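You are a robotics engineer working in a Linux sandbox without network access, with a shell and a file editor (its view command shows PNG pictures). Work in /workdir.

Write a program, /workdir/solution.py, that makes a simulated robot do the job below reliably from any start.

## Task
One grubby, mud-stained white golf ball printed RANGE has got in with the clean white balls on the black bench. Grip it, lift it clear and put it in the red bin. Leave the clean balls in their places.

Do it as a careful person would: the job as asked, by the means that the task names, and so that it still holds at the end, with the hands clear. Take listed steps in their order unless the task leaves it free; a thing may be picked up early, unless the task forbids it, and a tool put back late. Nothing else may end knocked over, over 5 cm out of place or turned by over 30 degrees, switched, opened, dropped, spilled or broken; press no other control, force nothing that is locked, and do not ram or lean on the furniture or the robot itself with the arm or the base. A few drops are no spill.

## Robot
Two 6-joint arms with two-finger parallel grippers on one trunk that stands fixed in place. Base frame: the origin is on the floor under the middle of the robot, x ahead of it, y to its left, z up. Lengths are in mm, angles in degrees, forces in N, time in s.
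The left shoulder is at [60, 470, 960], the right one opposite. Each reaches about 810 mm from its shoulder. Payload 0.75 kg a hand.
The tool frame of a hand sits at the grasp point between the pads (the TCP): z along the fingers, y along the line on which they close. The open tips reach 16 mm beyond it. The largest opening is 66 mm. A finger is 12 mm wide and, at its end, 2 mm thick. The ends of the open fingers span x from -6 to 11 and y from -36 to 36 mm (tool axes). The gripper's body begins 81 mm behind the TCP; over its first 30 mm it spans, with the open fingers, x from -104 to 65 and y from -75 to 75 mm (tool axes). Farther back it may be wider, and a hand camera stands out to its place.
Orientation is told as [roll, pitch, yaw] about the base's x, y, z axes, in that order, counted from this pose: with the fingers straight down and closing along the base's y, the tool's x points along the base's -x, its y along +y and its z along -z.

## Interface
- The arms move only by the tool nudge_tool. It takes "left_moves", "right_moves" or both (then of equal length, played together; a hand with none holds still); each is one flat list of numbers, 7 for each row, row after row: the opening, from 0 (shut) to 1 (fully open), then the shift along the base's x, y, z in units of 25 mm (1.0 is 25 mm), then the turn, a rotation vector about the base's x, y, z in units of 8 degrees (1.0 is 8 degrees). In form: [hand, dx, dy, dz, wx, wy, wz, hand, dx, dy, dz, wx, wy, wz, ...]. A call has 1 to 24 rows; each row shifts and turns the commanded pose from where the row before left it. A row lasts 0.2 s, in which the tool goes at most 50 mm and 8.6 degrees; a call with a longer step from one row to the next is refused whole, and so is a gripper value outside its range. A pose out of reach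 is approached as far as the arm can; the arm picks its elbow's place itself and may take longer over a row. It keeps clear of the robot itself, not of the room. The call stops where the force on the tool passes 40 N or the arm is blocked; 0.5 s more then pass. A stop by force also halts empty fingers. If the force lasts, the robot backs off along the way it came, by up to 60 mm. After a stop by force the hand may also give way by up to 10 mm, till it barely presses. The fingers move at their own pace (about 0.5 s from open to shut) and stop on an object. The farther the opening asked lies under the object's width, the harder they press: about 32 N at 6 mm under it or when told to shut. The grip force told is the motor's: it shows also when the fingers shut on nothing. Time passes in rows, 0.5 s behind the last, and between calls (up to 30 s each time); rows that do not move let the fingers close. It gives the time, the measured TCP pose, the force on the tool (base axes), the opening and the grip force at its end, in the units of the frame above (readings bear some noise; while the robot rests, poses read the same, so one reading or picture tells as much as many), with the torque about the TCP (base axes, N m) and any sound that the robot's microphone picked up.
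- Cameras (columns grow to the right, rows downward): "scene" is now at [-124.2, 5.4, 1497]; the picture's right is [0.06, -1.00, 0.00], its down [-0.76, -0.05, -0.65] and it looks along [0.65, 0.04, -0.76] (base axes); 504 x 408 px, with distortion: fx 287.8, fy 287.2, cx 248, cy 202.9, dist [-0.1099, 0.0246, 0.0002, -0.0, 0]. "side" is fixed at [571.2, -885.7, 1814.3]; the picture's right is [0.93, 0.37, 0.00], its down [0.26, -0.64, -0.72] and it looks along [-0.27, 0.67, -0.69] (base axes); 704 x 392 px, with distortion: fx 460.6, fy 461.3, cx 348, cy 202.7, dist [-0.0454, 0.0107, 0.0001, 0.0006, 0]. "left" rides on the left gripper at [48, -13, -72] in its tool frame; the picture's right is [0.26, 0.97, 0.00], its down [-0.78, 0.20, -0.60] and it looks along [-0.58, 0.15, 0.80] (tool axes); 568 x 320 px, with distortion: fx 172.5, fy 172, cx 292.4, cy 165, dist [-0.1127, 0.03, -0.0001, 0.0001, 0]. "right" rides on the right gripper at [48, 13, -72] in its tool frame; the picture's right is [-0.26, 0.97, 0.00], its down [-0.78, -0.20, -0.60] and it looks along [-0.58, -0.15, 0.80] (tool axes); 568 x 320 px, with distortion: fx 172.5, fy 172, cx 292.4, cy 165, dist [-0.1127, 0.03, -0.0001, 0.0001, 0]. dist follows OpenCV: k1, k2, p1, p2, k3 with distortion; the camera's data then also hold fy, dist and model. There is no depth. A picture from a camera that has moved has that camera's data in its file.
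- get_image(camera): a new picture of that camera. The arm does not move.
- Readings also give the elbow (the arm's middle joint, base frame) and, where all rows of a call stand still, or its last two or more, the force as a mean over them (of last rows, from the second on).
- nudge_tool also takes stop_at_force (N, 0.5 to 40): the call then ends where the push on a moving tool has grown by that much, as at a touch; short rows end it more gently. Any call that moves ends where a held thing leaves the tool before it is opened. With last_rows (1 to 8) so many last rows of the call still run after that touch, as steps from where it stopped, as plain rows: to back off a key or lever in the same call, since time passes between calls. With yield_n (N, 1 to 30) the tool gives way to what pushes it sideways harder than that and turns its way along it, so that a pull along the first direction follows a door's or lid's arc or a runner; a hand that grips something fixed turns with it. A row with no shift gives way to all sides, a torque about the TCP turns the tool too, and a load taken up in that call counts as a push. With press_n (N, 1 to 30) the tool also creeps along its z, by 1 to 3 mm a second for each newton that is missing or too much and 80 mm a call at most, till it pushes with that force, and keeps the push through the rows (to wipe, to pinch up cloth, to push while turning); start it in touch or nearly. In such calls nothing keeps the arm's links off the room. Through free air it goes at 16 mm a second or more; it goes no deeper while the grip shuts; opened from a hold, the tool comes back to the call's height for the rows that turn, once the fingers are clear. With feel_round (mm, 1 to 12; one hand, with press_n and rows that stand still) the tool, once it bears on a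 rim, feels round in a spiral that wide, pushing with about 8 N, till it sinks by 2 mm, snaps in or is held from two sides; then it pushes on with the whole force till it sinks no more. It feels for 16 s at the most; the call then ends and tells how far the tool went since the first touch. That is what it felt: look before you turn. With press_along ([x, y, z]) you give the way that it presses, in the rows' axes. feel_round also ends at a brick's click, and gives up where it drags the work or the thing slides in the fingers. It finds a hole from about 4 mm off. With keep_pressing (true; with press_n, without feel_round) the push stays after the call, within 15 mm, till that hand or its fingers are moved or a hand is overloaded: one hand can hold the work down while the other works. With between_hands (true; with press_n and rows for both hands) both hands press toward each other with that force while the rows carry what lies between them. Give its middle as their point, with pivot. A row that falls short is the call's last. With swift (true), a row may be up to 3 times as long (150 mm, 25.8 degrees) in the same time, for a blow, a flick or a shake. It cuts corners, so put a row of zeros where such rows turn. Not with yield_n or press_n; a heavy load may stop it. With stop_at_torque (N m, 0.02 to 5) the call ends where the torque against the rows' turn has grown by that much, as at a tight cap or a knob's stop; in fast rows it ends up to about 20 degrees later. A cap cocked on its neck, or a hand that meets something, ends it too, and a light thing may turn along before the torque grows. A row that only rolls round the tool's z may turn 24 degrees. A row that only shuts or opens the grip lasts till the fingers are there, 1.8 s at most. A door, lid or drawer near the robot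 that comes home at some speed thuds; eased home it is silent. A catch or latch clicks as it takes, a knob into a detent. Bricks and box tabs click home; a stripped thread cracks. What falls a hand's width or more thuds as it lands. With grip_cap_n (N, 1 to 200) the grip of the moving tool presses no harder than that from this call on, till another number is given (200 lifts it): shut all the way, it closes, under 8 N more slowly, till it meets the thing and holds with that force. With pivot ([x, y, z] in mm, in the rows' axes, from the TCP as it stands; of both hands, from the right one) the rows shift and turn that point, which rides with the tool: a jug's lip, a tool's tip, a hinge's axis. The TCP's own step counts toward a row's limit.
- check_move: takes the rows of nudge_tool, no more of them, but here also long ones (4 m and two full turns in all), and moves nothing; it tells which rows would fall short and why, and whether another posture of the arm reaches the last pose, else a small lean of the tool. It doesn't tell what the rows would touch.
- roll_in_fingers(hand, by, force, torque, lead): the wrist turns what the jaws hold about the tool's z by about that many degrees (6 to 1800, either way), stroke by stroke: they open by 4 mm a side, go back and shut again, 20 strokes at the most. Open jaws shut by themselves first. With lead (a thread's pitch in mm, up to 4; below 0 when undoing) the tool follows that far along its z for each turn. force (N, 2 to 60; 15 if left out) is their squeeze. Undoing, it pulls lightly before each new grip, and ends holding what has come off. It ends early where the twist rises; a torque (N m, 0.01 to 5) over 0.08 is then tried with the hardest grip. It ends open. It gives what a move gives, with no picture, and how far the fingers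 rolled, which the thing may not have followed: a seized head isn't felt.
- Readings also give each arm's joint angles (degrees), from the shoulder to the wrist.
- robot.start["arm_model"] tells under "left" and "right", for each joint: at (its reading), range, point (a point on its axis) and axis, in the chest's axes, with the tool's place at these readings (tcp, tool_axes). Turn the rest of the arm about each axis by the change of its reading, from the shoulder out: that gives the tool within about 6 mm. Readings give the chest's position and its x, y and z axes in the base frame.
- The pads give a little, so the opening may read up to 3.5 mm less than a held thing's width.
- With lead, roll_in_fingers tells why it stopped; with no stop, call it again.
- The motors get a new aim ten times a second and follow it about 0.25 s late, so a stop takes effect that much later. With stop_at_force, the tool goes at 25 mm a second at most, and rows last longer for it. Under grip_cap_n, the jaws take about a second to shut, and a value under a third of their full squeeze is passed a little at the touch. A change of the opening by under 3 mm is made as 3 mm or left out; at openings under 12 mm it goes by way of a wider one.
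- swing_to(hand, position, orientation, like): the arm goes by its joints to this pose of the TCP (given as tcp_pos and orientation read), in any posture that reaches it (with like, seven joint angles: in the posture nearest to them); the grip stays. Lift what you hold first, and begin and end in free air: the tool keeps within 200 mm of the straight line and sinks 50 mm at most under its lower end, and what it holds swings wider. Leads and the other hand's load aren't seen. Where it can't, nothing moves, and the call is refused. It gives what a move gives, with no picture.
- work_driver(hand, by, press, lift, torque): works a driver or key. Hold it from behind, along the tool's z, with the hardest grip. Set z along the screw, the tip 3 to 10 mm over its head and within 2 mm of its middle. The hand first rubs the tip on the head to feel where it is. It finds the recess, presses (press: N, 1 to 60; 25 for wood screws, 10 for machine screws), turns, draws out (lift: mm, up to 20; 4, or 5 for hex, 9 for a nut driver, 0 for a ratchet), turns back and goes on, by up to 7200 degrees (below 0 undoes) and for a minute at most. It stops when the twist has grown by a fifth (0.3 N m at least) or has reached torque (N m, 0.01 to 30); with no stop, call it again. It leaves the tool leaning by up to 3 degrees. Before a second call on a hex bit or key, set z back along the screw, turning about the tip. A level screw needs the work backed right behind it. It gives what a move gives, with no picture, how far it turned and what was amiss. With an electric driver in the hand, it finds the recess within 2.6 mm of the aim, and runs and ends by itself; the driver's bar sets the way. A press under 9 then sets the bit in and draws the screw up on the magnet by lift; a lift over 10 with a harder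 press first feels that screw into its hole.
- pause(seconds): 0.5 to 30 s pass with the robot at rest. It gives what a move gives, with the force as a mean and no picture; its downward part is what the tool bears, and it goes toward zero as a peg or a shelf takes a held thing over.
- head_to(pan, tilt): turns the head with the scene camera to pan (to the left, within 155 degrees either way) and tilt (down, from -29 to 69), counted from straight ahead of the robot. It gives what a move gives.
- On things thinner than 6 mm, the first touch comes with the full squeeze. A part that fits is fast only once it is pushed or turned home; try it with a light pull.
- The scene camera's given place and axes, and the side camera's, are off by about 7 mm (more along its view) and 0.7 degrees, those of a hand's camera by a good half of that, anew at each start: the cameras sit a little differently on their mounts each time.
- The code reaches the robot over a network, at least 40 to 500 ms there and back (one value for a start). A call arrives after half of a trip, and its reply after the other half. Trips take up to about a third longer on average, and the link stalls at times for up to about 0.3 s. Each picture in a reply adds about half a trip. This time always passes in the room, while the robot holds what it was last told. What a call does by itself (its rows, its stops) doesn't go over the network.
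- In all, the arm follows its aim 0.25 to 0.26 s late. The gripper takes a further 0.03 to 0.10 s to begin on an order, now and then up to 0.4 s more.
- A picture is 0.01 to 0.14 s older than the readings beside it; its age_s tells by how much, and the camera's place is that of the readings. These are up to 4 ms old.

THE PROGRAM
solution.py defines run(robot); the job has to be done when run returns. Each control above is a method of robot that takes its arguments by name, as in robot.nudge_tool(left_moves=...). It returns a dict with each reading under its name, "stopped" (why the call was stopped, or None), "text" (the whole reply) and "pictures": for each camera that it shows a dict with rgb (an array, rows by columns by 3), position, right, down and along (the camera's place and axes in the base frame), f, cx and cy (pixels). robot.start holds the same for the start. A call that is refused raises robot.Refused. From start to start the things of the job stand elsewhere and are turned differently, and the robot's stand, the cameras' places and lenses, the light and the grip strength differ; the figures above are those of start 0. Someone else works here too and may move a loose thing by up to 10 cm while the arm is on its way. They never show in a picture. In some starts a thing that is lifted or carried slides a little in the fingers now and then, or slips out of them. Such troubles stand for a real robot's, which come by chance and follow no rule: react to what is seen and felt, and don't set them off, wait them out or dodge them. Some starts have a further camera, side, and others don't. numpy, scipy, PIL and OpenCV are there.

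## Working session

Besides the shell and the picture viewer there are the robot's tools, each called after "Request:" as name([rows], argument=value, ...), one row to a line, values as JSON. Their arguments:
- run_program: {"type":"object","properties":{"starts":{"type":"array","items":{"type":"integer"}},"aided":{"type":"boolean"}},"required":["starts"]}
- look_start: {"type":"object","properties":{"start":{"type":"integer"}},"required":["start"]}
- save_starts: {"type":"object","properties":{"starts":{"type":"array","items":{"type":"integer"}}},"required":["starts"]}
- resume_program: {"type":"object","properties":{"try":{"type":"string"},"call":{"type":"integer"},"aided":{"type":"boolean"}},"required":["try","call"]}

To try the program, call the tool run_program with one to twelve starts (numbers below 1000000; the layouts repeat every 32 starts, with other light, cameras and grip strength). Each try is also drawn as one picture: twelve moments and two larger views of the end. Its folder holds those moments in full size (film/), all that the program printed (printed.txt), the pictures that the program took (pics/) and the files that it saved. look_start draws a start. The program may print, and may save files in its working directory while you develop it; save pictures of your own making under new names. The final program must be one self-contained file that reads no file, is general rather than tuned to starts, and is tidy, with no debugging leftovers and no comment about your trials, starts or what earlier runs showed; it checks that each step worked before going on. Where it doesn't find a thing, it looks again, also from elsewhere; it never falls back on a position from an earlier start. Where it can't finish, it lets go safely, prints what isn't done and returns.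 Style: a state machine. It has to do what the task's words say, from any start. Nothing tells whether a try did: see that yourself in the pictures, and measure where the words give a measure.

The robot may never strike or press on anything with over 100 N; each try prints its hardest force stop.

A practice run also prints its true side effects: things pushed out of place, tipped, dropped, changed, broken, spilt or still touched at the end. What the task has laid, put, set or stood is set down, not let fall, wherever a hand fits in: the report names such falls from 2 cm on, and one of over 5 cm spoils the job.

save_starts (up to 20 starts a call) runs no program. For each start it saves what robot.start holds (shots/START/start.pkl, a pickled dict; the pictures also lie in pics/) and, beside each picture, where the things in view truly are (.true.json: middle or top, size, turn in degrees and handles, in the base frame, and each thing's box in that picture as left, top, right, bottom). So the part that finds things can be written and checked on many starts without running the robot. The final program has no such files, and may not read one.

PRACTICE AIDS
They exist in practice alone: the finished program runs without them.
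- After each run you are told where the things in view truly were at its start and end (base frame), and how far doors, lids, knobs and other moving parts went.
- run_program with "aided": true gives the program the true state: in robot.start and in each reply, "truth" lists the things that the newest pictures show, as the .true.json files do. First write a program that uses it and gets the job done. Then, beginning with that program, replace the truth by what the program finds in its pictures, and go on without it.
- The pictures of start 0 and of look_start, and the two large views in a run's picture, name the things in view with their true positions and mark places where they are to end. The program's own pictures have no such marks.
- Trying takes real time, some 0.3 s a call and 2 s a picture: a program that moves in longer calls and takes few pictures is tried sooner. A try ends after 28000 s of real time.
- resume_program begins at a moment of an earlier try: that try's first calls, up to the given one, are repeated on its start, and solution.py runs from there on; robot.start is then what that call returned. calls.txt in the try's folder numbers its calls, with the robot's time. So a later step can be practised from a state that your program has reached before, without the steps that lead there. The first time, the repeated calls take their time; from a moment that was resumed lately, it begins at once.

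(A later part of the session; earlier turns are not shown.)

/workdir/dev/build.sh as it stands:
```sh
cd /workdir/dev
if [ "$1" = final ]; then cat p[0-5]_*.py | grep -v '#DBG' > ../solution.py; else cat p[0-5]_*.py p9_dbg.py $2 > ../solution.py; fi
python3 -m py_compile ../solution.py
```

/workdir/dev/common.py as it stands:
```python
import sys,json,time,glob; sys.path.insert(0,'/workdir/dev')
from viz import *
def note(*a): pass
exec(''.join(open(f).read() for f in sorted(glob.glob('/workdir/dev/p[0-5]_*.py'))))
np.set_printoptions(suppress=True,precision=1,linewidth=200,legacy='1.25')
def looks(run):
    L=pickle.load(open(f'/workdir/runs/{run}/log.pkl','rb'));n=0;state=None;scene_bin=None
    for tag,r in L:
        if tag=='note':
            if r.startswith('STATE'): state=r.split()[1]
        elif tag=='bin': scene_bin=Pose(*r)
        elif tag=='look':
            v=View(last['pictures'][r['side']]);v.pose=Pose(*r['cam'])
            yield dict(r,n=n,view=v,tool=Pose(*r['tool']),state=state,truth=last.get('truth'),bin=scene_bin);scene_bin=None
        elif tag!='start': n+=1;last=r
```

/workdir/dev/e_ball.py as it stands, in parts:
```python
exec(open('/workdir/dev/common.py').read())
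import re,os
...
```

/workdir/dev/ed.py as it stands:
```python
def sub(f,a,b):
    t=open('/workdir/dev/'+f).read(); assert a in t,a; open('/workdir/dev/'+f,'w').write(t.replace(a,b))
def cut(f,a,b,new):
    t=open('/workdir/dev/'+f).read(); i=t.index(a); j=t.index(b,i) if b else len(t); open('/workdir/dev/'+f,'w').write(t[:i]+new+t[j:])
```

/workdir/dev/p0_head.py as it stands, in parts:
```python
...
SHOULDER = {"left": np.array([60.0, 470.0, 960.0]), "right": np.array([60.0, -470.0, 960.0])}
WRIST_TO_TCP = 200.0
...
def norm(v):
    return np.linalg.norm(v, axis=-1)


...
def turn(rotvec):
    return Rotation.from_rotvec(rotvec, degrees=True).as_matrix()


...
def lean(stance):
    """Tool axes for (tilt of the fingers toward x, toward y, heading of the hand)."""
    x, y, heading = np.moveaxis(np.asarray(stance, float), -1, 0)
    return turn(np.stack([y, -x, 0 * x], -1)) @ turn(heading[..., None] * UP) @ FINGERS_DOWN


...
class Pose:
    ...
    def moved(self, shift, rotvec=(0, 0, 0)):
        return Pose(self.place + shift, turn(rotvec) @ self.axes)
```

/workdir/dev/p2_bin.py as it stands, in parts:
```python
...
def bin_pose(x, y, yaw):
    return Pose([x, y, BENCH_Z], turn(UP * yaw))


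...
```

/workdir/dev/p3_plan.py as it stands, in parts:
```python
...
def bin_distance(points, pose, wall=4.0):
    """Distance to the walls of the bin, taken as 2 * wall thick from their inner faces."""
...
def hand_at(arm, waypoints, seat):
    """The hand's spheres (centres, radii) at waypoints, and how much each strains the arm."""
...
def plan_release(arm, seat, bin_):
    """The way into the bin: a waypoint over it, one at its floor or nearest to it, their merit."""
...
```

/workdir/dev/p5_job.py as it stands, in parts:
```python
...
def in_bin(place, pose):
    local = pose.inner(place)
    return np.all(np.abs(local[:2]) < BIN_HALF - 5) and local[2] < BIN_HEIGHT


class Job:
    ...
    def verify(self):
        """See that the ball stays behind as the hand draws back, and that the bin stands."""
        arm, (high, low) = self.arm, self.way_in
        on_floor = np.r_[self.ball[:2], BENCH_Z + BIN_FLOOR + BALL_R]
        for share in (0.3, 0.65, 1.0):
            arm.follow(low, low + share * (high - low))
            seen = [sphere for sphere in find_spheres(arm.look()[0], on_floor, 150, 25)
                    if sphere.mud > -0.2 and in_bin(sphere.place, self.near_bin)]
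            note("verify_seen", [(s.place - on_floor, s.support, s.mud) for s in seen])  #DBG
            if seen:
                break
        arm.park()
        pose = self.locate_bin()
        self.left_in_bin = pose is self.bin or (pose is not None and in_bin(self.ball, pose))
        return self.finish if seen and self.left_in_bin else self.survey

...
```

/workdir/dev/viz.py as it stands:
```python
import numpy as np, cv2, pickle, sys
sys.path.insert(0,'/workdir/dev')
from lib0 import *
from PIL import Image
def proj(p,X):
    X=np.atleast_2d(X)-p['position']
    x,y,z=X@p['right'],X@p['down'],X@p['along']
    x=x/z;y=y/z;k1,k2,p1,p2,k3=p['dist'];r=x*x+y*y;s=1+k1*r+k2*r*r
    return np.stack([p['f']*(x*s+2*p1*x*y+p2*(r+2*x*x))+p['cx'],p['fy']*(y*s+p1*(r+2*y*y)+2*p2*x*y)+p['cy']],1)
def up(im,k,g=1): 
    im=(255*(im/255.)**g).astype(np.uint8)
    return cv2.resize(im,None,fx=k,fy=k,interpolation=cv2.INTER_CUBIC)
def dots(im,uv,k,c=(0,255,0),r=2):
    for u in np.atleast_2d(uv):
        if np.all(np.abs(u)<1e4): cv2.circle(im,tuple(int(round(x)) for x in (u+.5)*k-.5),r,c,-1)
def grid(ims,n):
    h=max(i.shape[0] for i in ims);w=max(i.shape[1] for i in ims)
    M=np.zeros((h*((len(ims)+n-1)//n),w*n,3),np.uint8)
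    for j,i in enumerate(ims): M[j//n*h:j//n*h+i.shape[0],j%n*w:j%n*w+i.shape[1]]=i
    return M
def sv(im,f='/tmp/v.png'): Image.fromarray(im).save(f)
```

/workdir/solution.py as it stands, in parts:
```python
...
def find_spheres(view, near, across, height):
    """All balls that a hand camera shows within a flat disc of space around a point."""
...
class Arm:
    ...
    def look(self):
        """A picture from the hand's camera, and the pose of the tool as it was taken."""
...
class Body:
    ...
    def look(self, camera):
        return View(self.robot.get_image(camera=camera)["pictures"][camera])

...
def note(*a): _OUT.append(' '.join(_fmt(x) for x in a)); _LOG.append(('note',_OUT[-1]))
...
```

```bash
cd /workdir && python3 - <<'E'
exec(open('dev/ed.py').read())
sub('p5_job.py','''            seen = [sphere for sphere in find_spheres(arm.look()[0], on_floor, 150, 25)
                    if sphere.mud > -0.2 and in_bin(sphere.place, self.near_bin)]
            note("verify_seen", [(s.place - on_floor, s.support, s.mud) for s in seen])  #DBG
''','''            seen = any(s.support > 0.6 and s.mud > -0.02 and in_bin(s.place, self.near_bin)
                       for s in find_spheres(arm.look()[0], on_floor, 150, 25))
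            note("verify_seen", seen)  #DBG
''')
E
sh dev/build.sh final && awk 'length>100{print FILENAME":"FNR": "$0}' solution.py; grep -n "note(\|DBG\|truth\|open(" solution.py; wc -l solution.py; sed -n '/^PASS_PLACE/,/def inspect/p' solution.py | head -60; cp solution.py dev/final_a.py
```

```text
435:    def is_open(distance):
441:    enters = (enter < leave) & is_open(enter)
442:    return (enter < leave) & ~(enters & is_open(leave)), enters
1236 solution.py
PASS_PLACE = np.array([420.0, 0.0, CARRY_Z + 10])
MOST_VISITS = 10
# Stages of nearing the ball: the distance left, the accuracy asked, how far off the ball may be.
PICK_STAGES = (100, 8, 22), (50, 3, 18), (24, 2, 15), (0, 1.5, 12)
PASS_STAGES = (100, 20, 40), (40, 3, 24), (0, 1.5, 12)
# How far off the bin's place and the hand's turn may be before and after a first sighting.
HEAD_DOUBT = np.array([16.0, 11.0, 4.0, 3.0, 3.0, 3.0])
HAND_DOUBT = np.array([5.0, 5.0, 4.0, 1.8, 1.8, 1.5])


def ball_near(arm, place, within):
    """The ball that a hand's camera shows near a place, or None."""
    spheres = find_spheres(arm.look()[0], place, within, within)
    return next((sphere for sphere in spheres
                 if sphere.support > 0.5 and norm(sphere.place - place) < 1.3 * within), None)


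def in_bin(place, pose):
    local = pose.inner(place)
    return np.all(np.abs(local[:2]) < BIN_HALF - 5) and local[2] < BIN_HEIGHT


class Job:
    """The state machine. Each state is a method that returns the next state, or None at the end."""

    def __init__(self, robot):
        self.body = Body(robot)
        self.arm = self.body.arms[0]    # the arm at work
        self.bin = None                 # its pose as the head sees it
        self.ball = None                # where the stained ball was seen last
        self.mud = None                 # how muddy it looked from close by
        self.pocket = None              # its place in the tray, once it has been gripped there
        self.clean = np.zeros((0, 3))   # the clean balls near it
        self.leads = []                 # places where it may be, still to be inspected
        self.ruled_out = []
        self.near_bin = None            # the bin's pose as the hand at work sees it
        self.way_in = None              # waypoints over the bin and at its floor
        self.left_in_bin = False        # whether the ball was let go on the bin's floor
        self.visits = Counter()

    def run(self):
        state = self.survey
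        while state:
            self.visits[state] += 1
            if self.visits[state] > MOST_VISITS:
                return self.give_up(state.__name__)
            try:
                state = state()
            except (Setback, self.body.robot.Refused) as reason:
                print(f"{state.__name__}: {reason}")
                state = self.recover

    # ----- what the states share

    def locate_bin(self):
        poses = (find_bin(view, hidden, self.bin) for view, hidden in self.body.overviews())
        return next((pose for pose in poses if pose), None)

    def sight_bin(self, guesses, doubt):
        """Fix the bin's place as the working hand's camera has it; tells whether that worked."""
```

Request:
run_program(starts=[20,21,22,23,24,25,26,27,28,29,30,31])

```text
start 20: the program ran to its end; ended at 102 s after 67 calls; force stops 0; side effects: none; picture: runs/016_start20/film.png
truly, at the start (base frame, mm): golf ball middle [611.0, -208.0, 945.0], turned 92.0 degrees; reject bin middle [514.0, 11.0, 962.0], turned -29.0 degrees; golf ball middle [611.0, 487.0, 945.0], turned -124.0 degrees; golf ball middle [611.0, 436.0, 945.0], turned 41.0 degrees; golf ball middle [611.0, -465.0, 945.0], turned 5.0 degrees; golf ball middle [611.0, -516.0, 945.0], turned 119.0 degrees; golf ball middle [611.0, -413.0, 945.0], turned -52.0 degrees; golf ball middle [611.0, 539.0, 945.0], turned 48.0 degrees; golf ball middle [611.0, 385.0, 945.0], turned -161.0 degrees; golf ball middle [611.0, -567.0, 945.0], turned -130.0 degrees; golf ball middle [611.0, -362.0, 945.0], turned 159.0 degrees; golf ball middle [611.0, 590.0, 945.0], turned 90.0 degrees; golf ball middle [611.0, 333.0, 945.0], turned -79.0 degrees; golf ball middle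 [611.0, -619.0, 945.0], turned 88.0 degrees; golf ball middle [611.0, -311.0, 945.0], turned 146.0 degrees; golf ball middle [611.0, 642.0, 945.0], turned -77.0 degrees
truly, at the end (base frame, mm): golf ball middle [510.0, -4.0, 925.0], turned 159.0 degrees; reject bin middle [514.0, 11.0, 963.0], turned -29.0 degrees; golf ball middle [611.0, 487.0, 945.0], turned -124.0 degrees; golf ball middle [611.0, 436.0, 945.0], turned 41.0 degrees; golf ball middle [611.0, 539.0, 945.0], turned 48.0 degrees; golf ball middle [611.0, 385.0, 945.0], turned -161.0 degrees; golf ball middle [611.0, 590.0, 945.0], turned 90.0 degrees; golf ball middle [611.0, -465.0, 945.0], turned 5.0 degrees; golf ball middle [611.0, -516.0, 945.0], turned 119.0 degrees; golf ball middle [611.0, 333.0, 945.0], turned -79.0 degrees; golf ball middle [611.0, -413.0, 945.0], turned -52.0 degrees; golf ball middle [611.0, -567.0, 945.0], turned -130.0 degrees; golf ball middle [611.0, -362.0, 945.0], turned 159.0 degrees; golf ball middle [611.0, 642.0, 945.0], turned -77.0 degrees; golf ball middle [662.0, 487.0, 945.0], turned 46.0 degrees; golf ball middle [662.0, 436.0, 945.0], turned 142.0 degrees
Done: the stained ball lies in the red bin.

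start 21: the program ran to its end; ended at 174 s after 96 calls; force stops 0; side effects: none; picture: runs/016_start21/film.png
truly, at the start (base frame, mm): golf ball middle [611.0, -158.0, 945.0], turned 92.0 degrees; reject bin middle [483.0, 102.0, 962.0], turned 179.0 degrees; golf ball middle [611.0, -466.0, 945.0], turned 119.0 degrees; golf ball middle [611.0, 486.0, 945.0], turned 41.0 degrees; golf ball middle [611.0, 435.0, 945.0], turned -161.0 degrees; golf ball middle [611.0, -517.0, 945.0], turned -130.0 degrees; golf ball middle [611.0, -415.0, 945.0], turned 5.0 degrees; golf ball middle [611.0, 537.0, 945.0], turned -124.0 degrees; golf ball middle [611.0, 383.0, 945.0], turned -79.0 degrees; golf ball middle [611.0, -569.0, 945.0], turned 88.0 degrees; golf ball middle [611.0, -363.0, 945.0], turned -52.0 degrees; golf ball middle [611.0, 589.0, 945.0], turned 48.0 degrees; golf ball middle [611.0, -620.0, 945.0], turned 103.0 degrees; golf ball middle [611.0, -312.0, 945.0], turned 159.0 degrees; golf ball middle [611.0, 640.0, 945.0], turned 90.0 degrees; golf ball middle [662.0, -466.0, 945.0], turned 27.0 degrees
truly, at the end (base frame, mm): golf ball middle [511.0, 141.0, 925.0], turned -166.0 degrees; reject bin middle [483.0, 102.0, 963.0], turned 179.0 degrees; golf ball middle [611.0, 486.0, 945.0], turned 41.0 degrees; golf ball middle [611.0, -466.0, 945.0], turned 119.0 degrees; golf ball middle [611.0, 435.0, 945.0], turned -161.0 degrees; golf ball middle [611.0, -517.0, 945.0], turned -130.0 degrees; golf ball middle [611.0, -415.0, 945.0], turned 5.0 degrees; golf ball middle [611.0, 537.0, 945.0], turned -124.0 degrees; golf ball middle [611.0, 383.0, 945.0], turned -79.0 degrees; golf ball middle [611.0, -569.0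, 945.0], turned 88.0 degrees; golf ball middle [611.0, -363.0, 945.0], turned -52.0 degrees; golf ball middle [611.0, 589.0, 945.0], turned 48.0 degrees; golf ball middle [611.0, -620.0, 945.0], turned 103.0 degrees; golf ball middle [611.0, -312.0, 945.0], turned 159.0 degrees; golf ball middle [611.0, 640.0, 945.0], turned 90.0 degrees; golf ball middle [662.0, 486.0, 945.0], turned 142.0 degrees
Done: the stained ball lies in the red bin.

start 22: the program ran to its end; ended at 149 s after 91 calls; force stops 0; side effects: none; picture: runs/016_start22/film.png
truly, at the start (base frame, mm): golf ball middle [611.0, -108.0, 945.0], turned 92.0 degrees; reject bin middle [451.0, 88.0, 962.0], turned -163.0 degrees; golf ball middle [611.0, -467.0, 945.0], turned -130.0 degrees; golf ball middle [611.0, 485.0, 945.0], turned -161.0 degrees; golf ball middle [611.0, 433.0, 945.0], turned -79.0 degrees; golf ball middle [611.0, -519.0, 945.0], turned 88.0 degrees; golf ball middle [611.0, -416.0, 945.0], turned 119.0 degrees; golf ball middle [611.0, 536.0, 945.0], turned 41.0 degrees; golf ball middle [611.0, -570.0, 945.0], turned 103.0 degrees; golf ball middle [611.0, -365.0, 945.0], turned 5.0 degrees; golf ball middle [611.0, 587.0, 945.0], turned -124.0 degrees; golf ball middle [611.0, -313.0, 945.0], turned -52.0 degrees; golf ball middle [611.0, 639.0, 945.0], turned 48.0 degrees; golf ball middle [662.0, -467.0, 945.0], turned -95.0 degrees; golf ball middle [662.0, 485.0, 945.0], turned 140.0 degrees; golf ball middle [662.0, 433.0, 945.0], turned -163.0 degrees
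truly, at the end (base frame, mm): golf ball middle [469.0, 132.0, 925.0], turned -153.0 degrees; reject bin middle [451.0, 88.0, 962.0], turned -163.0 degrees; golf ball middle [611.0, 485.0, 945.0], turned -161.0 degrees; golf ball middle [611.0, -467.0, 945.0], turned -130.0 degrees; golf ball middle [611.0, 433.0, 945.0], turned -79.0 degrees; golf ball middle [611.0, -519.0, 945.0], turned 88.0 degrees; golf ball middle [611.0, 536.0, 945.0], turned 41.0 degrees; golf ball middle [611.0, -416.0, 945.0], turned 119.0 degrees; golf ball middle [611.0, -570.0, 945.0], turned 103.0 degrees; golf ball middle [611.0, -365.0, 945.0], turned 5.0 degrees; golf ball middle [611.0, 587.0, 945.0], turned -124.0 degrees; golf ball middle [611.0, -313.0, 945.0], turned -52.0 degrees; golf ball middle [611.0, 639.0, 945.0], turned 48.0 degrees; golf ball middle [662.0, 485.0, 945.0], turned 140.0 degrees; golf ball middle [662.0, -467.0, 945.0], turned -95.0 degrees; golf ball middle [662.0, 433.0, 945.0], turned -163.0 degrees
Done: the stained ball lies in the red bin.

start 23: the program ran to its end; ended at 229 s after 145 calls; force stops 18, the hardest at 40 N; side effects: none; picture: runs/016_start23/film.png
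truly, at the start (base frame, mm): golf ball middle [611.0, -158.0, 945.0], turned 92.0 degrees; reject bin middle [651.0, 70.0, 962.0], turned 90.0 degrees; golf ball middle [611.0, -466.0, 945.0], turned 119.0 degrees; golf ball middle [611.0, 486.0, 945.0], turned 41.0 degrees; golf ball middle [611.0, 435.0, 945.0], turned -161.0 degrees; golf ball middle [611.0, -517.0, 945.0], turned -130.0 degrees; golf ball middle [611.0, -415.0, 945.0], turned 5.0 degrees; golf ball middle [611.0, 537.0, 945.0], turned -124.0 degrees; golf ball middle [611.0, 383.0, 945.0], turned -79.0 degrees; golf ball middle [611.0, -569.0, 945.0], turned 88.0 degrees; golf ball middle [611.0, -363.0, 945.0], turned -52.0 degrees; golf ball middle [611.0, 589.0, 945.0], turned 48.0 degrees; golf ball middle [611.0, -620.0, 945.0], turned 103.0 degrees; golf ball middle [611.0, -312.0, 945.0], turned 159.0 degrees; golf ball middle [611.0, 640.0, 945.0], turned 90.0 degrees; golf ball middle [662.0, -466.0, 945.0], turned 27.0 degrees
truly, at the end (base frame, mm): golf ball middle [684.0, 53.0, 925.0], turned 127.0 degrees; reject bin middle [650.0, 71.0, 962.0], turned 90.0 degrees; golf ball middle [611.0, -466.0, 945.0], turned 119.0 degrees; golf ball middle [611.0, -517.0, 945.0], turned -130.0 degrees; golf ball middle [611.0, -415.0, 945.0], turned 5.0 degrees; golf ball middle [611.0, 486.0, 945.0], turned 41.0 degrees; golf ball middle [611.0, 435.0, 945.0], turned -161.0 degrees; golf ball middle [611.0, -569.0, 945.0], turned 88.0 degrees; golf ball middle [611.0, 537.0, 945.0], turned -124.0 degrees; golf ball middle [611.0, -363.0, 945.0], turned -52.0 degrees; golf ball middle [611.0, 383.0, 945.0], turned -79.0 degrees; golf ball middle [611.0, 589.0, 945.0], turned 48.0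 degrees; golf ball middle [611.0, -620.0, 945.0], turned 103.0 degrees; golf ball middle [611.0, -312.0, 945.0], turned 159.0 degrees; golf ball middle [662.0, -466.0, 945.0], turned 27.0 degrees; golf ball middle [611.0, 640.0, 945.0], turned 90.0 degrees
Done: the stained ball lies in the red bin.

start 24: the program ran to its end; ended at 197 s after 109 calls; force stops 0; side effects: none; picture: runs/016_start24/film.png
truly, at the start (base frame, mm): golf ball middle [661.0, -308.0, 945.0], turned 92.0 degrees; reject bin middle [425.0, 44.0, 962.0], turned -137.0 degrees; golf ball middle [661.0, 490.0, 945.0], turned 90.0 degrees; golf ball middle [661.0, 439.0, 945.0], turned 48.0 degrees; golf ball middle [661.0, 542.0, 945.0], turned -77.0 degrees; golf ball middle [661.0, 387.0, 945.0], turned -124.0 degrees; golf ball middle [661.0, 593.0, 945.0], turned -55.0 degrees; golf ball middle [661.0, 336.0, 945.0], turned 41.0 degrees
truly, at the end (base frame, mm): golf ball middle [383.0, 43.0, 925.0], turned 89.0 degrees; reject bin middle [425.0, 44.0, 962.0], turned -136.0 degrees; golf ball middle [661.0, -462.0, 945.0], turned 159.0 degrees; golf ball middle [661.0, -513.0, 945.0], turned -52.0 degrees; golf ball middle [661.0, 490.0, 945.0], turned 90.0 degrees; golf ball middle [661.0, 439.0, 945.0], turned 48.0 degrees; golf ball middle [661.0, -411.0, 945.0], turned 146.0 degrees; golf ball middle [661.0, 542.0, 945.0], turned -77.0 degrees; golf ball middle [661.0, -565.0, 945.0], turned 5.0 degrees; golf ball middle [661.0, 387.0, 945.0], turned -124.0 degrees
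Done: the stained ball lies in the red bin.

start 25: the program ran to its end; ended at 146 s after 92 calls; force stops 0; side effects: none; picture: runs/016_start25/film.png
truly, at the start (base frame, mm): golf ball middle [611.0, -158.0, 945.0], turned 92.0 degrees; reject bin middle [495.0, 115.0, 962.0], turned 172.0 degrees; golf ball middle [611.0, -466.0, 945.0], turned 119.0 degrees; golf ball middle [611.0, 486.0, 945.0], turned 41.0 degrees; golf ball middle [611.0, -517.0, 945.0], turned -130.0 degrees; golf ball middle [611.0, 435.0, 945.0], turned -161.0 degrees; golf ball middle [611.0, -415.0, 945.0], turned 5.0 degrees; golf ball middle [611.0, 537.0, 945.0], turned -124.0 degrees; golf ball middle [611.0, 383.0, 945.0], turned -79.0 degrees; golf ball middle [611.0, -569.0, 945.0], turned 88.0 degrees; golf ball middle [611.0, -363.0, 945.0], turned -52.0 degrees; golf ball middle [611.0, 589.0, 945.0], turned 48.0 degrees; golf ball middle [611.0, -620.0, 945.0], turned 103.0 degrees; golf ball middle [611.0, -312.0, 945.0], turned 159.0 degrees; golf ball middle [611.0, 640.0, 945.0], turned 90.0 degrees; golf ball middle [662.0, -466.0, 945.0], turned 27.0 degrees
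truly, at the end (base frame, mm): golf ball middle [529.0, 145.0, 925.0], turned -178.0 degrees; reject bin middle [495.0, 115.0, 963.0], turned 172.0 degrees; golf ball middle [611.0, 486.0, 945.0], turned 41.0 degrees; golf ball middle [611.0, 435.0, 945.0], turned -161.0 degrees; golf ball middle [611.0, -466.0, 945.0], turned 119.0 degrees; golf ball middle [611.0, -517.0, 945.0], turned -130.0 degrees; golf ball middle [611.0, 537.0, 945.0], turned -124.0 degrees; golf ball middle [611.0, -415.0, 945.0], turned 5.0 degrees; golf ball middle [611.0, 383.0, 945.0], turned -79.0 degrees; golf ball middle [611.0, -569.0, 945.0], turned 88.0 degrees; golf ball middle [611.0, -363.0, 945.0], turned -52.0 degrees; golf ball middle [611.0, 589.0, 945.0], turned 48.0 degrees; golf ball middle [611.0, -620.0, 945.0], turned 103.0 degrees; golf ball middle [611.0, -312.0, 945.0], turned 159.0 degrees; golf ball middle [611.0, 640.0, 945.0], turned 90.0 degrees; golf ball middle [662.0, 486.0, 945.0], turned 142.0 degrees
Done: the stained ball lies in the red bin.

start 26: the program ran to its end; ended at 165 s after 98 calls; force stops 0; side effects: none; picture: runs/016_start26/film.png
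truly, at the start (base frame, mm): golf ball middle [661.0, -308.0, 945.0], turned 92.0 degrees; reject bin middle [441.0, 62.0, 962.0], turned -23.0 degrees; golf ball middle [661.0, 490.0, 945.0], turned 90.0 degrees; golf ball middle [661.0, 439.0, 945.0], turned 48.0 degrees; golf ball middle [661.0, 542.0, 945.0], turned -77.0 degrees; golf ball middle [661.0, 387.0, 945.0], turned -124.0 degrees; golf ball middle [661.0, 593.0, 945.0], turned -55.0 degrees; golf ball middle [661.0, 336.0, 945.0], turned 41.0 degrees
truly, at the end (base frame, mm): golf ball middle [469.0, 57.0, 925.0], turned 166.0 degrees; reject bin middle [441.0, 62.0, 962.0], turned -23.0 degrees; golf ball middle [661.0, -462.0, 945.0], turned 159.0 degrees; golf ball middle [661.0, 490.0, 945.0], turned 90.0 degrees; golf ball middle [661.0, 439.0, 945.0], turned 48.0 degrees; golf ball middle [661.0, -513.0, 945.0], turned -52.0 degrees; golf ball middle [661.0, -411.0, 945.0], turned 146.0 degrees; golf ball middle [661.0, 542.0, 945.0], turned -77.0 degrees; golf ball middle [661.0, 387.0, 945.0], turned -124.0 degrees; golf ball middle [661.0, -565.0, 945.0], turned 5.0 degrees; golf ball middle [661.0, -359.0, 945.0], turned -128.0 degrees
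Done: the stained ball lies in the red bin.

start 27: the program ran to its end; ended at 142 s after 90 calls; force stops 0; side effects: none; picture: runs/016_start27/film.png
truly, at the start (base frame, mm): golf ball middle [661.0, -158.0, 945.0], turned 92.0 degrees; reject bin middle [563.0, 95.0, 962.0], turned 118.0 degrees; golf ball middle [661.0, -466.0, 945.0], turned 119.0 degrees; golf ball middle [661.0, 486.0, 945.0], turned 41.0 degrees; golf ball middle [661.0, 435.0, 945.0], turned -161.0 degrees; golf ball middle [661.0, -517.0, 945.0], turned -130.0 degrees; golf ball middle [661.0, -415.0, 945.0], turned 5.0 degrees; golf ball middle [661.0, 537.0, 945.0], turned -124.0 degrees; golf ball middle [661.0, 383.0, 945.0], turned -79.0 degrees; golf ball middle [661.0, -569.0, 945.0], turned 88.0 degrees; golf ball middle [661.0, -363.0, 945.0], turned -52.0 degrees; golf ball middle [661.0, 589.0, 945.0], turned 48.0 degrees; golf ball middle [661.0, -620.0, 945.0], turned 103.0 degrees; golf ball middle [661.0, -312.0, 945.0], turned 159.0 degrees
truly, at the end (base frame, mm): golf ball middle [609.0, 83.0, 925.0], turned 150.0 degrees; reject bin middle [563.0, 95.0, 963.0], turned 117.0 degrees; golf ball middle [661.0, -466.0, 945.0], turned 119.0 degrees; golf ball middle [661.0, -517.0, 945.0], turned -130.0 degrees; golf ball middle [661.0, -415.0, 945.0], turned 5.0 degrees; golf ball middle [661.0, 486.0, 945.0], turned 41.0 degrees; golf ball middle [661.0, -569.0, 945.0], turned 88.0 degrees; golf ball middle [661.0, 435.0, 945.0], turned -161.0 degrees; golf ball middle [661.0, 537.0, 945.0], turned -124.0 degrees; golf ball middle [661.0, -363.0, 945.0], turned -52.0 degrees
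Done: the stained ball lies in the red bin.

start 28: the program ran to its end; ended at 180 s after 92 calls; force stops 0; side effects: none; picture: runs/016_start28/film.png
truly, at the start (base frame, mm): golf ball middle [611.0, -158.0, 945.0], turned 92.0 degrees; reject bin middle [460.0, 125.0, 962.0], turned 108.0 degrees; golf ball middle [611.0, -466.0, 945.0], turned 119.0 degrees; golf ball middle [611.0, 486.0, 945.0], turned 41.0 degrees; golf ball middle [611.0, 435.0, 945.0], turned -161.0 degrees; golf ball middle [611.0, -517.0, 945.0], turned -130.0 degrees; golf ball middle [611.0, -415.0, 945.0], turned 5.0 degrees; golf ball middle [611.0, 537.0, 945.0], turned -124.0 degrees; golf ball middle [611.0, 383.0, 945.0], turned -79.0 degrees; golf ball middle [611.0, -569.0, 945.0], turned 88.0 degrees; golf ball middle [611.0, -363.0, 945.0], turned -52.0 degrees; golf ball middle [611.0, 589.0, 945.0], turned 48.0 degrees; golf ball middle [611.0, -620.0, 945.0], turned 103.0 degrees; golf ball middle [611.0, -312.0, 945.0], turned 159.0 degrees; golf ball middle [611.0, 640.0, 945.0], turned 90.0 degrees; golf ball middle [662.0, -466.0, 945.0], turned 27.0 degrees
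truly, at the end (base frame, mm): golf ball middle [478.0, 98.0, 925.0], turned 133.0 degrees; reject bin middle [460.0, 125.0, 963.0], turned 108.0 degrees; golf ball middle [611.0, -466.0, 945.0], turned 119.0 degrees; golf ball middle [611.0, -517.0, 945.0], turned -130.0 degrees; golf ball middle [611.0, 486.0, 945.0], turned 41.0 degrees; golf ball middle [611.0, 435.0, 945.0], turned -161.0 degrees; golf ball middle [611.0, -415.0, 945.0], turned 5.0 degrees; golf ball middle [611.0, 537.0, 945.0], turned -124.0 degrees; golf ball middle [611.0, -569.0, 945.0], turned 88.0 degrees; golf ball middle [611.0, 383.0, 945.0], turned -79.0 degrees; golf ball middle [611.0, -363.0, 945.0], turned -52.0 degrees; golf ball middle [611.0, 589.0, 945.0], turned 48.0 degrees; golf ball middle [611.0, -620.0, 945.0], turned 103.0 degrees; golf ball middle [611.0, -312.0, 945.0], turned 159.0 degrees; golf ball middle [611.0, 640.0, 945.0], turned 90.0 degrees; golf ball middle [662.0, -466.0, 945.0], turned 27.0 degrees
Done: the stained ball lies in the red bin.

start 29: the program ran to its end; ended at 144 s after 89 calls; force stops 0; side effects: none; picture: runs/016_start29/film.png
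truly, at the start (base frame, mm): golf ball middle [611.0, -108.0, 945.0], turned 92.0 degrees; reject bin middle [536.0, 180.0, 962.0], turned 147.0 degrees; golf ball middle [611.0, 485.0, 945.0], turned -161.0 degrees; golf ball middle [611.0, -467.0, 945.0], turned -130.0 degrees; golf ball middle [611.0, 433.0, 945.0], turned -79.0 degrees; golf ball middle [611.0, -519.0, 945.0], turned 88.0 degrees; golf ball middle [611.0, -416.0, 945.0], turned 119.0 degrees; golf ball middle [611.0, 536.0, 945.0], turned 41.0 degrees; golf ball middle [611.0, -570.0, 945.0], turned 103.0 degrees; golf ball middle [611.0, -365.0, 945.0], turned 5.0 degrees; golf ball middle [611.0, 587.0, 945.0], turned -124.0 degrees; golf ball middle [611.0, -313.0, 945.0], turned -52.0 degrees; golf ball middle [611.0, 639.0, 945.0], turned 48.0 degrees; golf ball middle [662.0, 485.0, 945.0], turned 140.0 degrees; golf ball middle [662.0, -467.0, 945.0], turned -95.0 degrees; golf ball middle [662.0, 433.0, 945.0], turned -163.0 degrees
truly, at the end (base frame, mm): golf ball middle [540.0, 143.0, 925.0], turned -175.0 degrees; reject bin middle [536.0, 180.0, 963.0], turned 147.0 degrees; golf ball middle [611.0, 485.0, 945.0], turned -161.0 degrees; golf ball middle [611.0, -467.0, 945.0], turned -130.0 degrees; golf ball middle [611.0, 433.0, 945.0], turned -79.0 degrees; golf ball middle [611.0, -519.0, 945.0], turned 88.0 degrees; golf ball middle [611.0, 536.0, 945.0], turned 41.0 degrees; golf ball middle [611.0, -416.0, 945.0], turned 119.0 degrees; golf ball middle [611.0, -570.0, 945.0], turned 103.0 degrees; golf ball middle [611.0, 587.0, 945.0], turned -124.0 degrees; golf ball middle [611.0, -365.0, 945.0], turned 5.0 degrees; golf ball middle [611.0, 639.0, 945.0], turned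 48.0 degrees; golf ball middle [611.0, -313.0, 945.0], turned -52.0 degrees; golf ball middle [662.0, 485.0, 945.0], turned 140.0 degrees; golf ball middle [662.0, -467.0, 945.0], turned -95.0 degrees; golf ball middle [662.0, 433.0, 945.0], turned -163.0 degrees
Done: the stained ball lies in the red bin.

start 30: the program ran to its end; ended at 172 s after 94 calls; force stops 0; side effects: none; picture: runs/016_start30/film.png
truly, at the start (base frame, mm): golf ball middle [661.0, -158.0, 945.0], turned 92.0 degrees; reject bin middle [567.0, 91.0, 962.0], turned -13.0 degrees; golf ball middle [661.0, -466.0, 945.0], turned 119.0 degrees; golf ball middle [661.0, 486.0, 945.0], turned 41.0 degrees; golf ball middle [661.0, 435.0, 945.0], turned -161.0 degrees; golf ball middle [661.0, -517.0, 945.0], turned -130.0 degrees; golf ball middle [661.0, -415.0, 945.0], turned 5.0 degrees; golf ball middle [661.0, 537.0, 945.0], turned -124.0 degrees; golf ball middle [661.0, 383.0, 945.0], turned -79.0 degrees; golf ball middle [661.0, -569.0, 945.0], turned 88.0 degrees; golf ball middle [661.0, -363.0, 945.0], turned -52.0 degrees; golf ball middle [661.0, 589.0, 945.0], turned 48.0 degrees; golf ball middle [661.0, -620.0, 945.0], turned 103.0 degrees; golf ball middle [661.0, -312.0, 945.0], turned 159.0 degrees
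truly, at the end (base frame, mm): golf ball middle [598.0, 91.0, 925.0], turned -175.0 degrees; reject bin middle [567.0, 91.0, 963.0], turned -13.0 degrees; golf ball middle [661.0, 486.0, 945.0], turned 41.0 degrees; golf ball middle [661.0, 435.0, 945.0], turned -161.0 degrees; golf ball middle [661.0, 537.0, 945.0], turned -124.0 degrees; golf ball middle [661.0, -466.0, 945.0], turned 119.0 degrees; golf ball middle [661.0, -517.0, 945.0], turned -130.0 degrees; golf ball middle [661.0, -415.0, 945.0], turned 5.0 degrees; golf ball middle [661.0, 383.0, 945.0], turned -79.0 degrees; golf ball middle [661.0, 589.0, 945.0], turned 48.0 degrees; golf ball middle [661.0, -569.0, 945.0], turned 88.0 degrees
Done: the stained ball lies in the red bin.

start 31: the program ran to its end; ended at 151 s after 86 calls; force stops 0; side effects: none; picture: runs/016_start31/film.png
truly, at the start (base frame, mm): golf ball middle [661.0, -158.0, 945.0], turned 92.0 degrees; reject bin middle [542.0, 27.0, 962.0], turned -99.0 degrees; golf ball middle [661.0, 486.0, 945.0], turned 41.0 degrees; golf ball middle [661.0, -466.0, 945.0], turned 119.0 degrees; golf ball middle [661.0, 435.0, 945.0], turned -161.0 degrees; golf ball middle [661.0, -517.0, 945.0], turned -130.0 degrees; golf ball middle [661.0, -415.0, 945.0], turned 5.0 degrees; golf ball middle [661.0, 537.0, 945.0], turned -124.0 degrees; golf ball middle [661.0, 383.0, 945.0], turned -79.0 degrees; golf ball middle [661.0, -569.0, 945.0], turned 88.0 degrees; golf ball middle [661.0, -363.0, 945.0], turned -52.0 degrees; golf ball middle [661.0, 589.0, 945.0], turned 48.0 degrees; golf ball middle [661.0, -620.0, 945.0], turned 103.0 degrees; golf ball middle [661.0, -312.0, 945.0], turned 159.0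 degrees; golf ball middle [661.0, 640.0, 945.0], turned 90.0 degrees
truly, at the end (base frame, mm): golf ball middle [520.0, 13.0, 925.0], turned 119.0 degrees; reject bin middle [542.0, 27.0, 963.0], turned -100.0 degrees; golf ball middle [661.0, 486.0, 945.0], turned 41.0 degrees; golf ball middle [661.0, -466.0, 945.0], turned 119.0 degrees; golf ball middle [661.0, 435.0, 945.0], turned -161.0 degrees; golf ball middle [661.0, -517.0, 945.0], turned -130.0 degrees; golf ball middle [661.0, 537.0, 945.0], turned -124.0 degrees; golf ball middle [661.0, -415.0, 945.0], turned 5.0 degrees; golf ball middle [661.0, 383.0, 945.0], turned -79.0 degrees; golf ball middle [661.0, -569.0, 945.0], turned 88.0 degrees; golf ball middle [661.0, 589.0, 945.0], turned 48.0 degrees
Done: the stained ball lies in the red bin.
```

```bash
cd /workdir && python3 - <<'E'
import numpy as np,glob,cv2,sys
sys.path.insert(0,'dev')
from viz import *
R={20:(510,-4,514,11,-29),21:(511,141,483,102,179),22:(469,132,451,88,-163),23:(684,53,650,71,90),24:(383,43,425,44,-136),25:(529,145,495,115,172),26:(469,57,441,62,-23),27:(609,83,563,95,117),28:(478,98,460,125,108),29:(540,143,536,180,147),30:(598,91,567,91,-13),31:(520,13,542,27,-100)}
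ims=[]
for s,(x,y,bx,by,a) in R.items():
    z=complex(x-bx,y-by)*np.exp(-1j*np.radians(a));print(s,round(z.real),round(z.imag),end=' | ')
    f=sorted(glob.glob(f'runs/016_start{s}/pics/*left.png')+glob.glob(f'runs/016_start{s}/pics/*right.png'))[-1]
    g=sorted(glob.glob(f'runs/016_start{s}/pics/*scene.png'))[-1]
    a=cv2.resize(np.array(Image.open(f).convert('RGB'))[:,110:470],(225,200));b=cv2.resize(np.array(Image.open(g).convert('RGB')),(247,200))
    im=np.hstack([b,a]).copy();cv2.putText(im,str(s),(4,18),0,.6,(255,255,0),2);ims.append(im)
sv(grid(ims,3))
E
cmp solution.py dev/final_a.py && echo same
```

```text
20 4 -15 | 21 -27 -39 | 22 -30 -37 | 23 -18 -34 | 24 31 -28 | 25 -29 -34 | 26 28 6 | 27 -32 -36 | 28 -31 -9 | 29 -24 29 | 30 30 7 | 31 18 -19 | same
```

View /tmp/v.png

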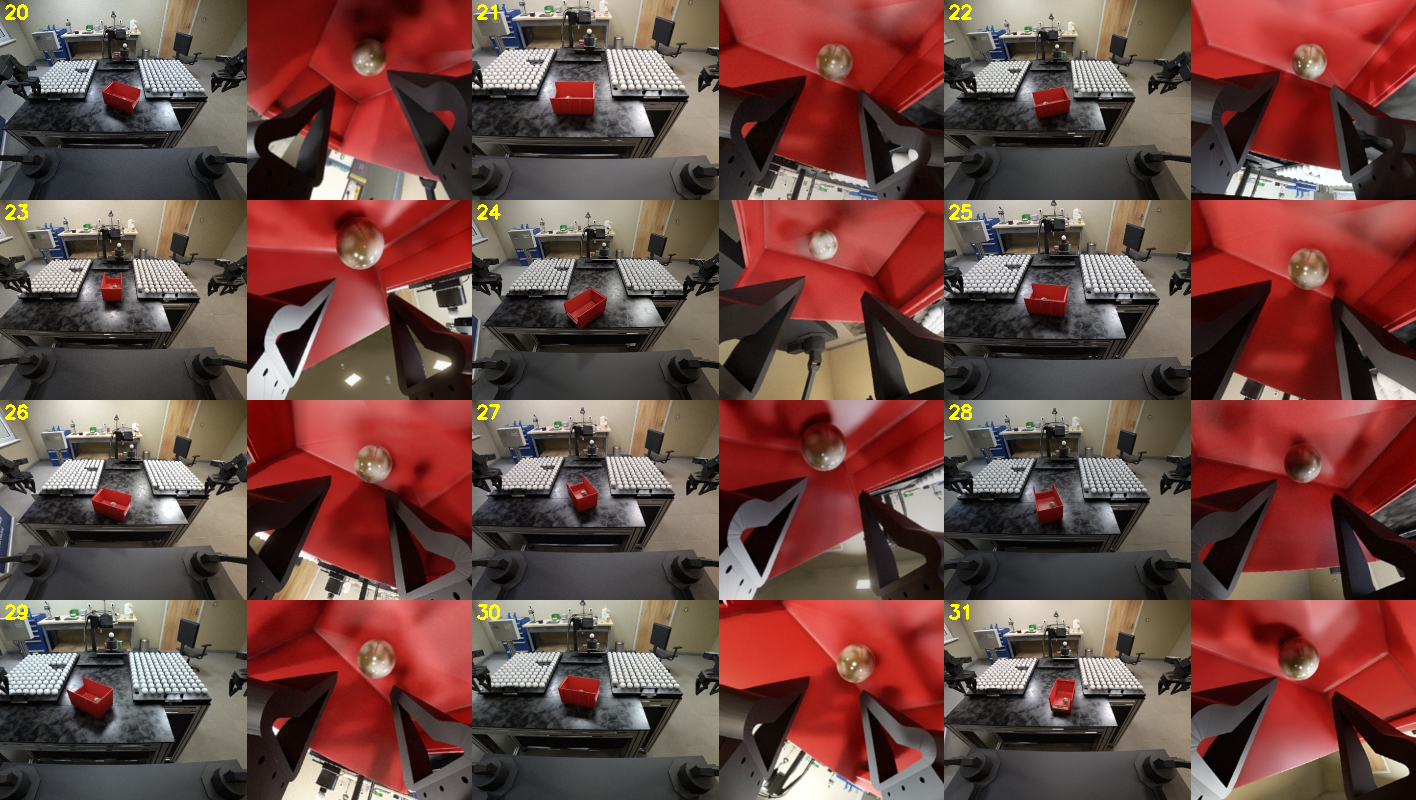

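Request:
run_program(starts=[55,87,119,151])

```text
start 55: the program ran to its end; ended at 204 s after 132 calls; force stops 12, the hardest at 40 N; side effects: none; picture: runs/017_start55/film.png
truly, at the start (base frame, mm): golf ball middle [611.0, -158.0, 945.0], turned 92.0 degrees; reject bin middle [651.0, 70.0, 962.0], turned 90.0 degrees; golf ball middle [611.0, -466.0, 945.0], turned 119.0 degrees; golf ball middle [611.0, 486.0, 945.0], turned 41.0 degrees; golf ball middle [611.0, 435.0, 945.0], turned -161.0 degrees; golf ball middle [611.0, -517.0, 945.0], turned -130.0 degrees; golf ball middle [611.0, -415.0, 945.0], turned 5.0 degrees; golf ball middle [611.0, 537.0, 945.0], turned -124.0 degrees; golf ball middle [611.0, 383.0, 945.0], turned -79.0 degrees; golf ball middle [611.0, -569.0, 945.0], turned 88.0 degrees; golf ball middle [611.0, -363.0, 945.0], turned -52.0 degrees; golf ball middle [611.0, 589.0, 945.0], turned 48.0 degrees; golf ball middle [611.0, -620.0, 945.0], turned 103.0 degrees; golf ball middle [611.0, -312.0, 945.0], turned 159.0 degrees; golf ball middle [611.0, 640.0, 945.0], turned 90.0 degrees; golf ball middle [662.0, -466.0, 945.0], turned 27.0 degrees
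truly, at the end (base frame, mm): golf ball middle [678.0, 45.0, 925.0], turned 132.0 degrees; reject bin middle [651.0, 70.0, 962.0], turned 90.0 degrees; golf ball middle [611.0, -466.0, 945.0], turned 119.0 degrees; golf ball middle [611.0, -517.0, 945.0], turned -130.0 degrees; golf ball middle [611.0, -415.0, 945.0], turned 5.0 degrees; golf ball middle [611.0, 486.0, 945.0], turned 41.0 degrees; golf ball middle [611.0, 435.0, 945.0], turned -161.0 degrees; golf ball middle [611.0, 537.0, 945.0], turned -124.0 degrees; golf ball middle [611.0, -569.0, 945.0], turned 88.0 degrees; golf ball middle [611.0, 383.0, 945.0], turned -79.0 degrees; golf ball middle [611.0, -363.0, 945.0], turned -52.0 degrees; golf ball middle [611.0, 589.0, 945.0], turned 48.0 degrees; golf ball middle [611.0, -620.0, 945.0], turned 103.0 degrees; golf ball middle [611.0, -312.0, 945.0], turned 159.0 degrees; golf ball middle [611.0, 640.0, 945.0], turned 90.0 degrees; golf ball middle [662.0, -466.0, 945.0], turned 27.0 degrees
Done: the stained ball lies in the red bin.

start 87: the program ran to its end; ended at 236 s after 150 calls; force stops 17, the hardest at 40 N; side effects: none; picture: runs/017_start87/film.png
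truly, at the start (base frame, mm): golf ball middle [611.0, -158.0, 945.0], turned 92.0 degrees; reject bin middle [651.0, 70.0, 962.0], turned 90.0 degrees; golf ball middle [611.0, 486.0, 945.0], turned 41.0 degrees; golf ball middle [611.0, 435.0, 945.0], turned -161.0 degrees; golf ball middle [611.0, 537.0, 945.0], turned -124.0 degrees; golf ball middle [611.0, 383.0, 945.0], turned -79.0 degrees; golf ball middle [611.0, 589.0, 945.0], turned 48.0 degrees; golf ball middle [611.0, 640.0, 945.0], turned 90.0 degrees; golf ball middle [662.0, 486.0, 945.0], turned 142.0 degrees; golf ball middle [662.0, 435.0, 945.0], turned 140.0 degrees; golf ball middle [662.0, 537.0, 945.0], turned 46.0 degrees; golf ball middle [662.0, 383.0, 945.0], turned -163.0 degrees; golf ball middle [662.0, 589.0, 945.0], turned -170.0 degrees; golf ball middle [611.0, 692.0, 945.0], turned -77.0 degrees
truly, at the end (base frame, mm): golf ball middle [685.0, 49.0, 925.0], turned 136.0 degrees; reject bin middle [651.0, 70.0, 962.0], turned 90.0 degrees; golf ball middle [611.0, -466.0, 945.0], turned 119.0 degrees; golf ball middle [611.0, -517.0, 945.0], turned -130.0 degrees; golf ball middle [611.0, -415.0, 945.0], turned 5.0 degrees; golf ball middle [611.0, 486.0, 945.0], turned 41.0 degrees; golf ball middle [611.0, 435.0, 945.0], turned -161.0 degrees; golf ball middle [611.0, -569.0, 945.0], turned 88.0 degrees; golf ball middle [611.0, 537.0, 945.0], turned -124.0 degrees; golf ball middle [611.0, -363.0, 945.0], turned -52.0 degrees; golf ball middle [611.0, 383.0, 945.0], turned -79.0 degrees; golf ball middle [611.0, 589.0, 945.0], turned 48.0 degrees; golf ball middle [611.0, -620.0, 945.0], turned 103.0 degrees; golf ball middle [611.0, -312.0, 945.0], turned 159.0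 degrees; golf ball middle [611.0, 640.0, 945.0], turned 90.0 degrees; golf ball middle [662.0, -466.0, 945.0], turned 27.0 degrees
Done: the stained ball lies in the red bin.

start 119: the program ran to its end; ended at 277 s after 141 calls; force stops 21, the hardest at 40 N; side effects: none; picture: runs/017_start119/film.png
truly, at the start (base frame, mm): golf ball middle [611.0, -158.0, 945.0], turned 92.0 degrees; reject bin middle [651.0, 70.0, 962.0], turned 90.0 degrees; golf ball middle [611.0, -466.0, 945.0], turned 119.0 degrees; golf ball middle [611.0, 486.0, 945.0], turned 41.0 degrees; golf ball middle [611.0, 435.0, 945.0], turned -161.0 degrees; golf ball middle [611.0, -517.0, 945.0], turned -130.0 degrees; golf ball middle [611.0, -415.0, 945.0], turned 5.0 degrees; golf ball middle [611.0, 537.0, 945.0], turned -124.0 degrees; golf ball middle [611.0, 383.0, 945.0], turned -79.0 degrees; golf ball middle [611.0, -569.0, 945.0], turned 88.0 degrees; golf ball middle [611.0, -363.0, 945.0], turned -52.0 degrees; golf ball middle [611.0, 589.0, 945.0], turned 48.0 degrees; golf ball middle [611.0, -620.0, 945.0], turned 103.0 degrees; golf ball middle [611.0, -312.0, 945.0], turned 159.0 degrees; golf ball middle [611.0, 640.0, 945.0], turned 90.0 degrees; golf ball middle [662.0, -466.0, 945.0], turned 27.0 degrees
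truly, at the end (base frame, mm): golf ball middle [686.0, 53.0, 925.0], turned 129.0 degrees; reject bin middle [651.0, 70.0, 962.0], turned 90.0 degrees; golf ball middle [611.0, 486.0, 945.0], turned 41.0 degrees; golf ball middle [611.0, 435.0, 945.0], turned -161.0 degrees; golf ball middle [611.0, 537.0, 945.0], turned -124.0 degrees; golf ball middle [611.0, 383.0, 945.0], turned -79.0 degrees; golf ball middle [611.0, -466.0, 945.0], turned 119.0 degrees; golf ball middle [611.0, -517.0, 945.0], turned -130.0 degrees; golf ball middle [611.0, -415.0, 945.0], turned 5.0 degrees; golf ball middle [611.0, 589.0, 945.0], turned 48.0 degrees; golf ball middle [611.0, -569.0, 945.0], turned 88.0 degrees; golf ball middle [611.0, -363.0, 945.0], turned -52.0 degrees; golf ball middle [611.0, 640.0, 945.0], turned 90.0 degrees; golf ball middle [611.0, -620.0, 945.0], turned 103.0 degrees; golf ball middle [662.0, 486.0, 945.0], turned 142.0 degrees; golf ball middle [611.0, -312.0, 945.0], turned 159.0 degrees
Done: the stained ball lies in the red bin.

start 151: the program ran to its end; ended at 198 s after 122 calls; force stops 6, the hardest at 40 N; side effects: golf ball was let fall 3 cm into its place; picture: runs/017_start151/film.png
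truly, at the start (base frame, mm): golf ball middle [611.0, -158.0, 945.0], turned 92.0 degrees; reject bin middle [651.0, 70.0, 962.0], turned 90.0 degrees; golf ball middle [611.0, -466.0, 945.0], turned 119.0 degrees; golf ball middle [611.0, 486.0, 945.0], turned 41.0 degrees; golf ball middle [611.0, 435.0, 945.0], turned -161.0 degrees; golf ball middle [611.0, -517.0, 945.0], turned -130.0 degrees; golf ball middle [611.0, -415.0, 945.0], turned 5.0 degrees; golf ball middle [611.0, 537.0, 945.0], turned -124.0 degrees; golf ball middle [611.0, 383.0, 945.0], turned -79.0 degrees; golf ball middle [611.0, -569.0, 945.0], turned 88.0 degrees; golf ball middle [611.0, -363.0, 945.0], turned -52.0 degrees; golf ball middle [611.0, 589.0, 945.0], turned 48.0 degrees; golf ball middle [611.0, -620.0, 945.0], turned 103.0 degrees; golf ball middle [611.0, -312.0, 945.0], turned 159.0 degrees; golf ball middle [611.0, 640.0, 945.0], turned 90.0 degrees; golf ball middle [662.0, -466.0, 945.0], turned 27.0 degrees
truly, at the end (base frame, mm): golf ball middle [719.0, 80.0, 925.0], turned -156.0 degrees; reject bin middle [651.0, 70.0, 962.0], turned 90.0 degrees; golf ball middle [611.0, -466.0, 945.0], turned 119.0 degrees; golf ball middle [611.0, 486.0, 945.0], turned 41.0 degrees; golf ball middle [611.0, -517.0, 945.0], turned -130.0 degrees; golf ball middle [611.0, 435.0, 945.0], turned -161.0 degrees; golf ball middle [611.0, -415.0, 945.0], turned 5.0 degrees; golf ball middle [611.0, 537.0, 945.0], turned -124.0 degrees; golf ball middle [611.0, 383.0, 945.0], turned -79.0 degrees; golf ball middle [611.0, -569.0, 945.0], turned 88.0 degrees; golf ball middle [611.0, -363.0, 945.0], turned -52.0 degrees; golf ball middle [611.0, 589.0, 945.0], turned 48.0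 degrees; golf ball middle [611.0, -620.0, 945.0], turned 103.0 degrees; golf ball middle [611.0, -312.0, 945.0], turned 159.0 degrees; golf ball middle [611.0, 640.0, 945.0], turned 90.0 degrees; golf ball middle [662.0, -466.0, 945.0], turned 27.0 degrees
Done: the stained ball lies in the red bin.
```

```bash
cd /workdir && cat > dev/t_far.py <<'E'
exec(open('dev/common.py').read())
import re
from multiprocessing import Pool
class A:
    def __init__(s,side,tw): s.side=side; s.twist=np.array(tw,float)
def span(arm,w,seat):
    axes=lean(w[3:]); return norm(w[:3]-axes@seat-WRIST_TO_TCP*axes[:,2]@turn(arm.twist)-SHOULDER[arm.side])
C=[]
for d in sorted(glob.glob('runs/01[345]_*')):
    L=[l for l in looks(d[5:]) if l['state']=='aim' and l['side']=='left']
    if L: C.append((L[-1]['twist'],L[-1]['seat']))
def one(i):
    tw,seat=C[i%len(C)];rng=np.random.default_rng(i);a=A('left',tw);B=bin_pose(651,70,90).moved(rng.normal(0,4,3))
    h,l,m=plan_release(a,seat,B);P=np.linspace(l,h,7);c,r,_=hand_at(a,P,seat)
    return l[2]-B.place[2]-25.35,max(span(a,w,seat) for w in P),(bin_distance(c,B,100)-r).min(),m
with Pool() as p: R=np.array(p.map(one,range(60)))
print(len(C),'seat z',np.percentile([c[1][2] for c in C],[0,50,100]));print(np.percentile(R,[0,10,50,75,90,100],axis=0))
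E
python3 dev/t_far.py
```

```text
25 seat z [ 2.1  7.4 10.2]
[[  4.6 596.1  -0.5 -56.3]
 [  9.9 596.8   3.8 -47.3]
 [ 19.5 597.    4.1 -23.2]
 [ 26.8 597.9   5.5 -13.6]
 [ 30.9 600.    6.5  -9.1]
 [ 34.5 602.1   8.9  -3.1]]
```

```bash
cd /workdir && cmp solution.py dev/final_a.py && echo unchanged && grep -n "^import\|^from" solution.py && grep -c "note(\|DBG\|truth\|pickle" solution.py; cat runs/01[67]_*/printed.txt | sort | uniq -c
```

```text
unchanged
8:from collections import Counter
10:import cv2
11:import numpy as np
12:from scipy.ndimage import map_coordinates, maximum_filter
13:from scipy.optimize import least_squares
14:from scipy.spatial.transform import Rotation
0
     16 Done: the stained ball lies in the red bin.
```

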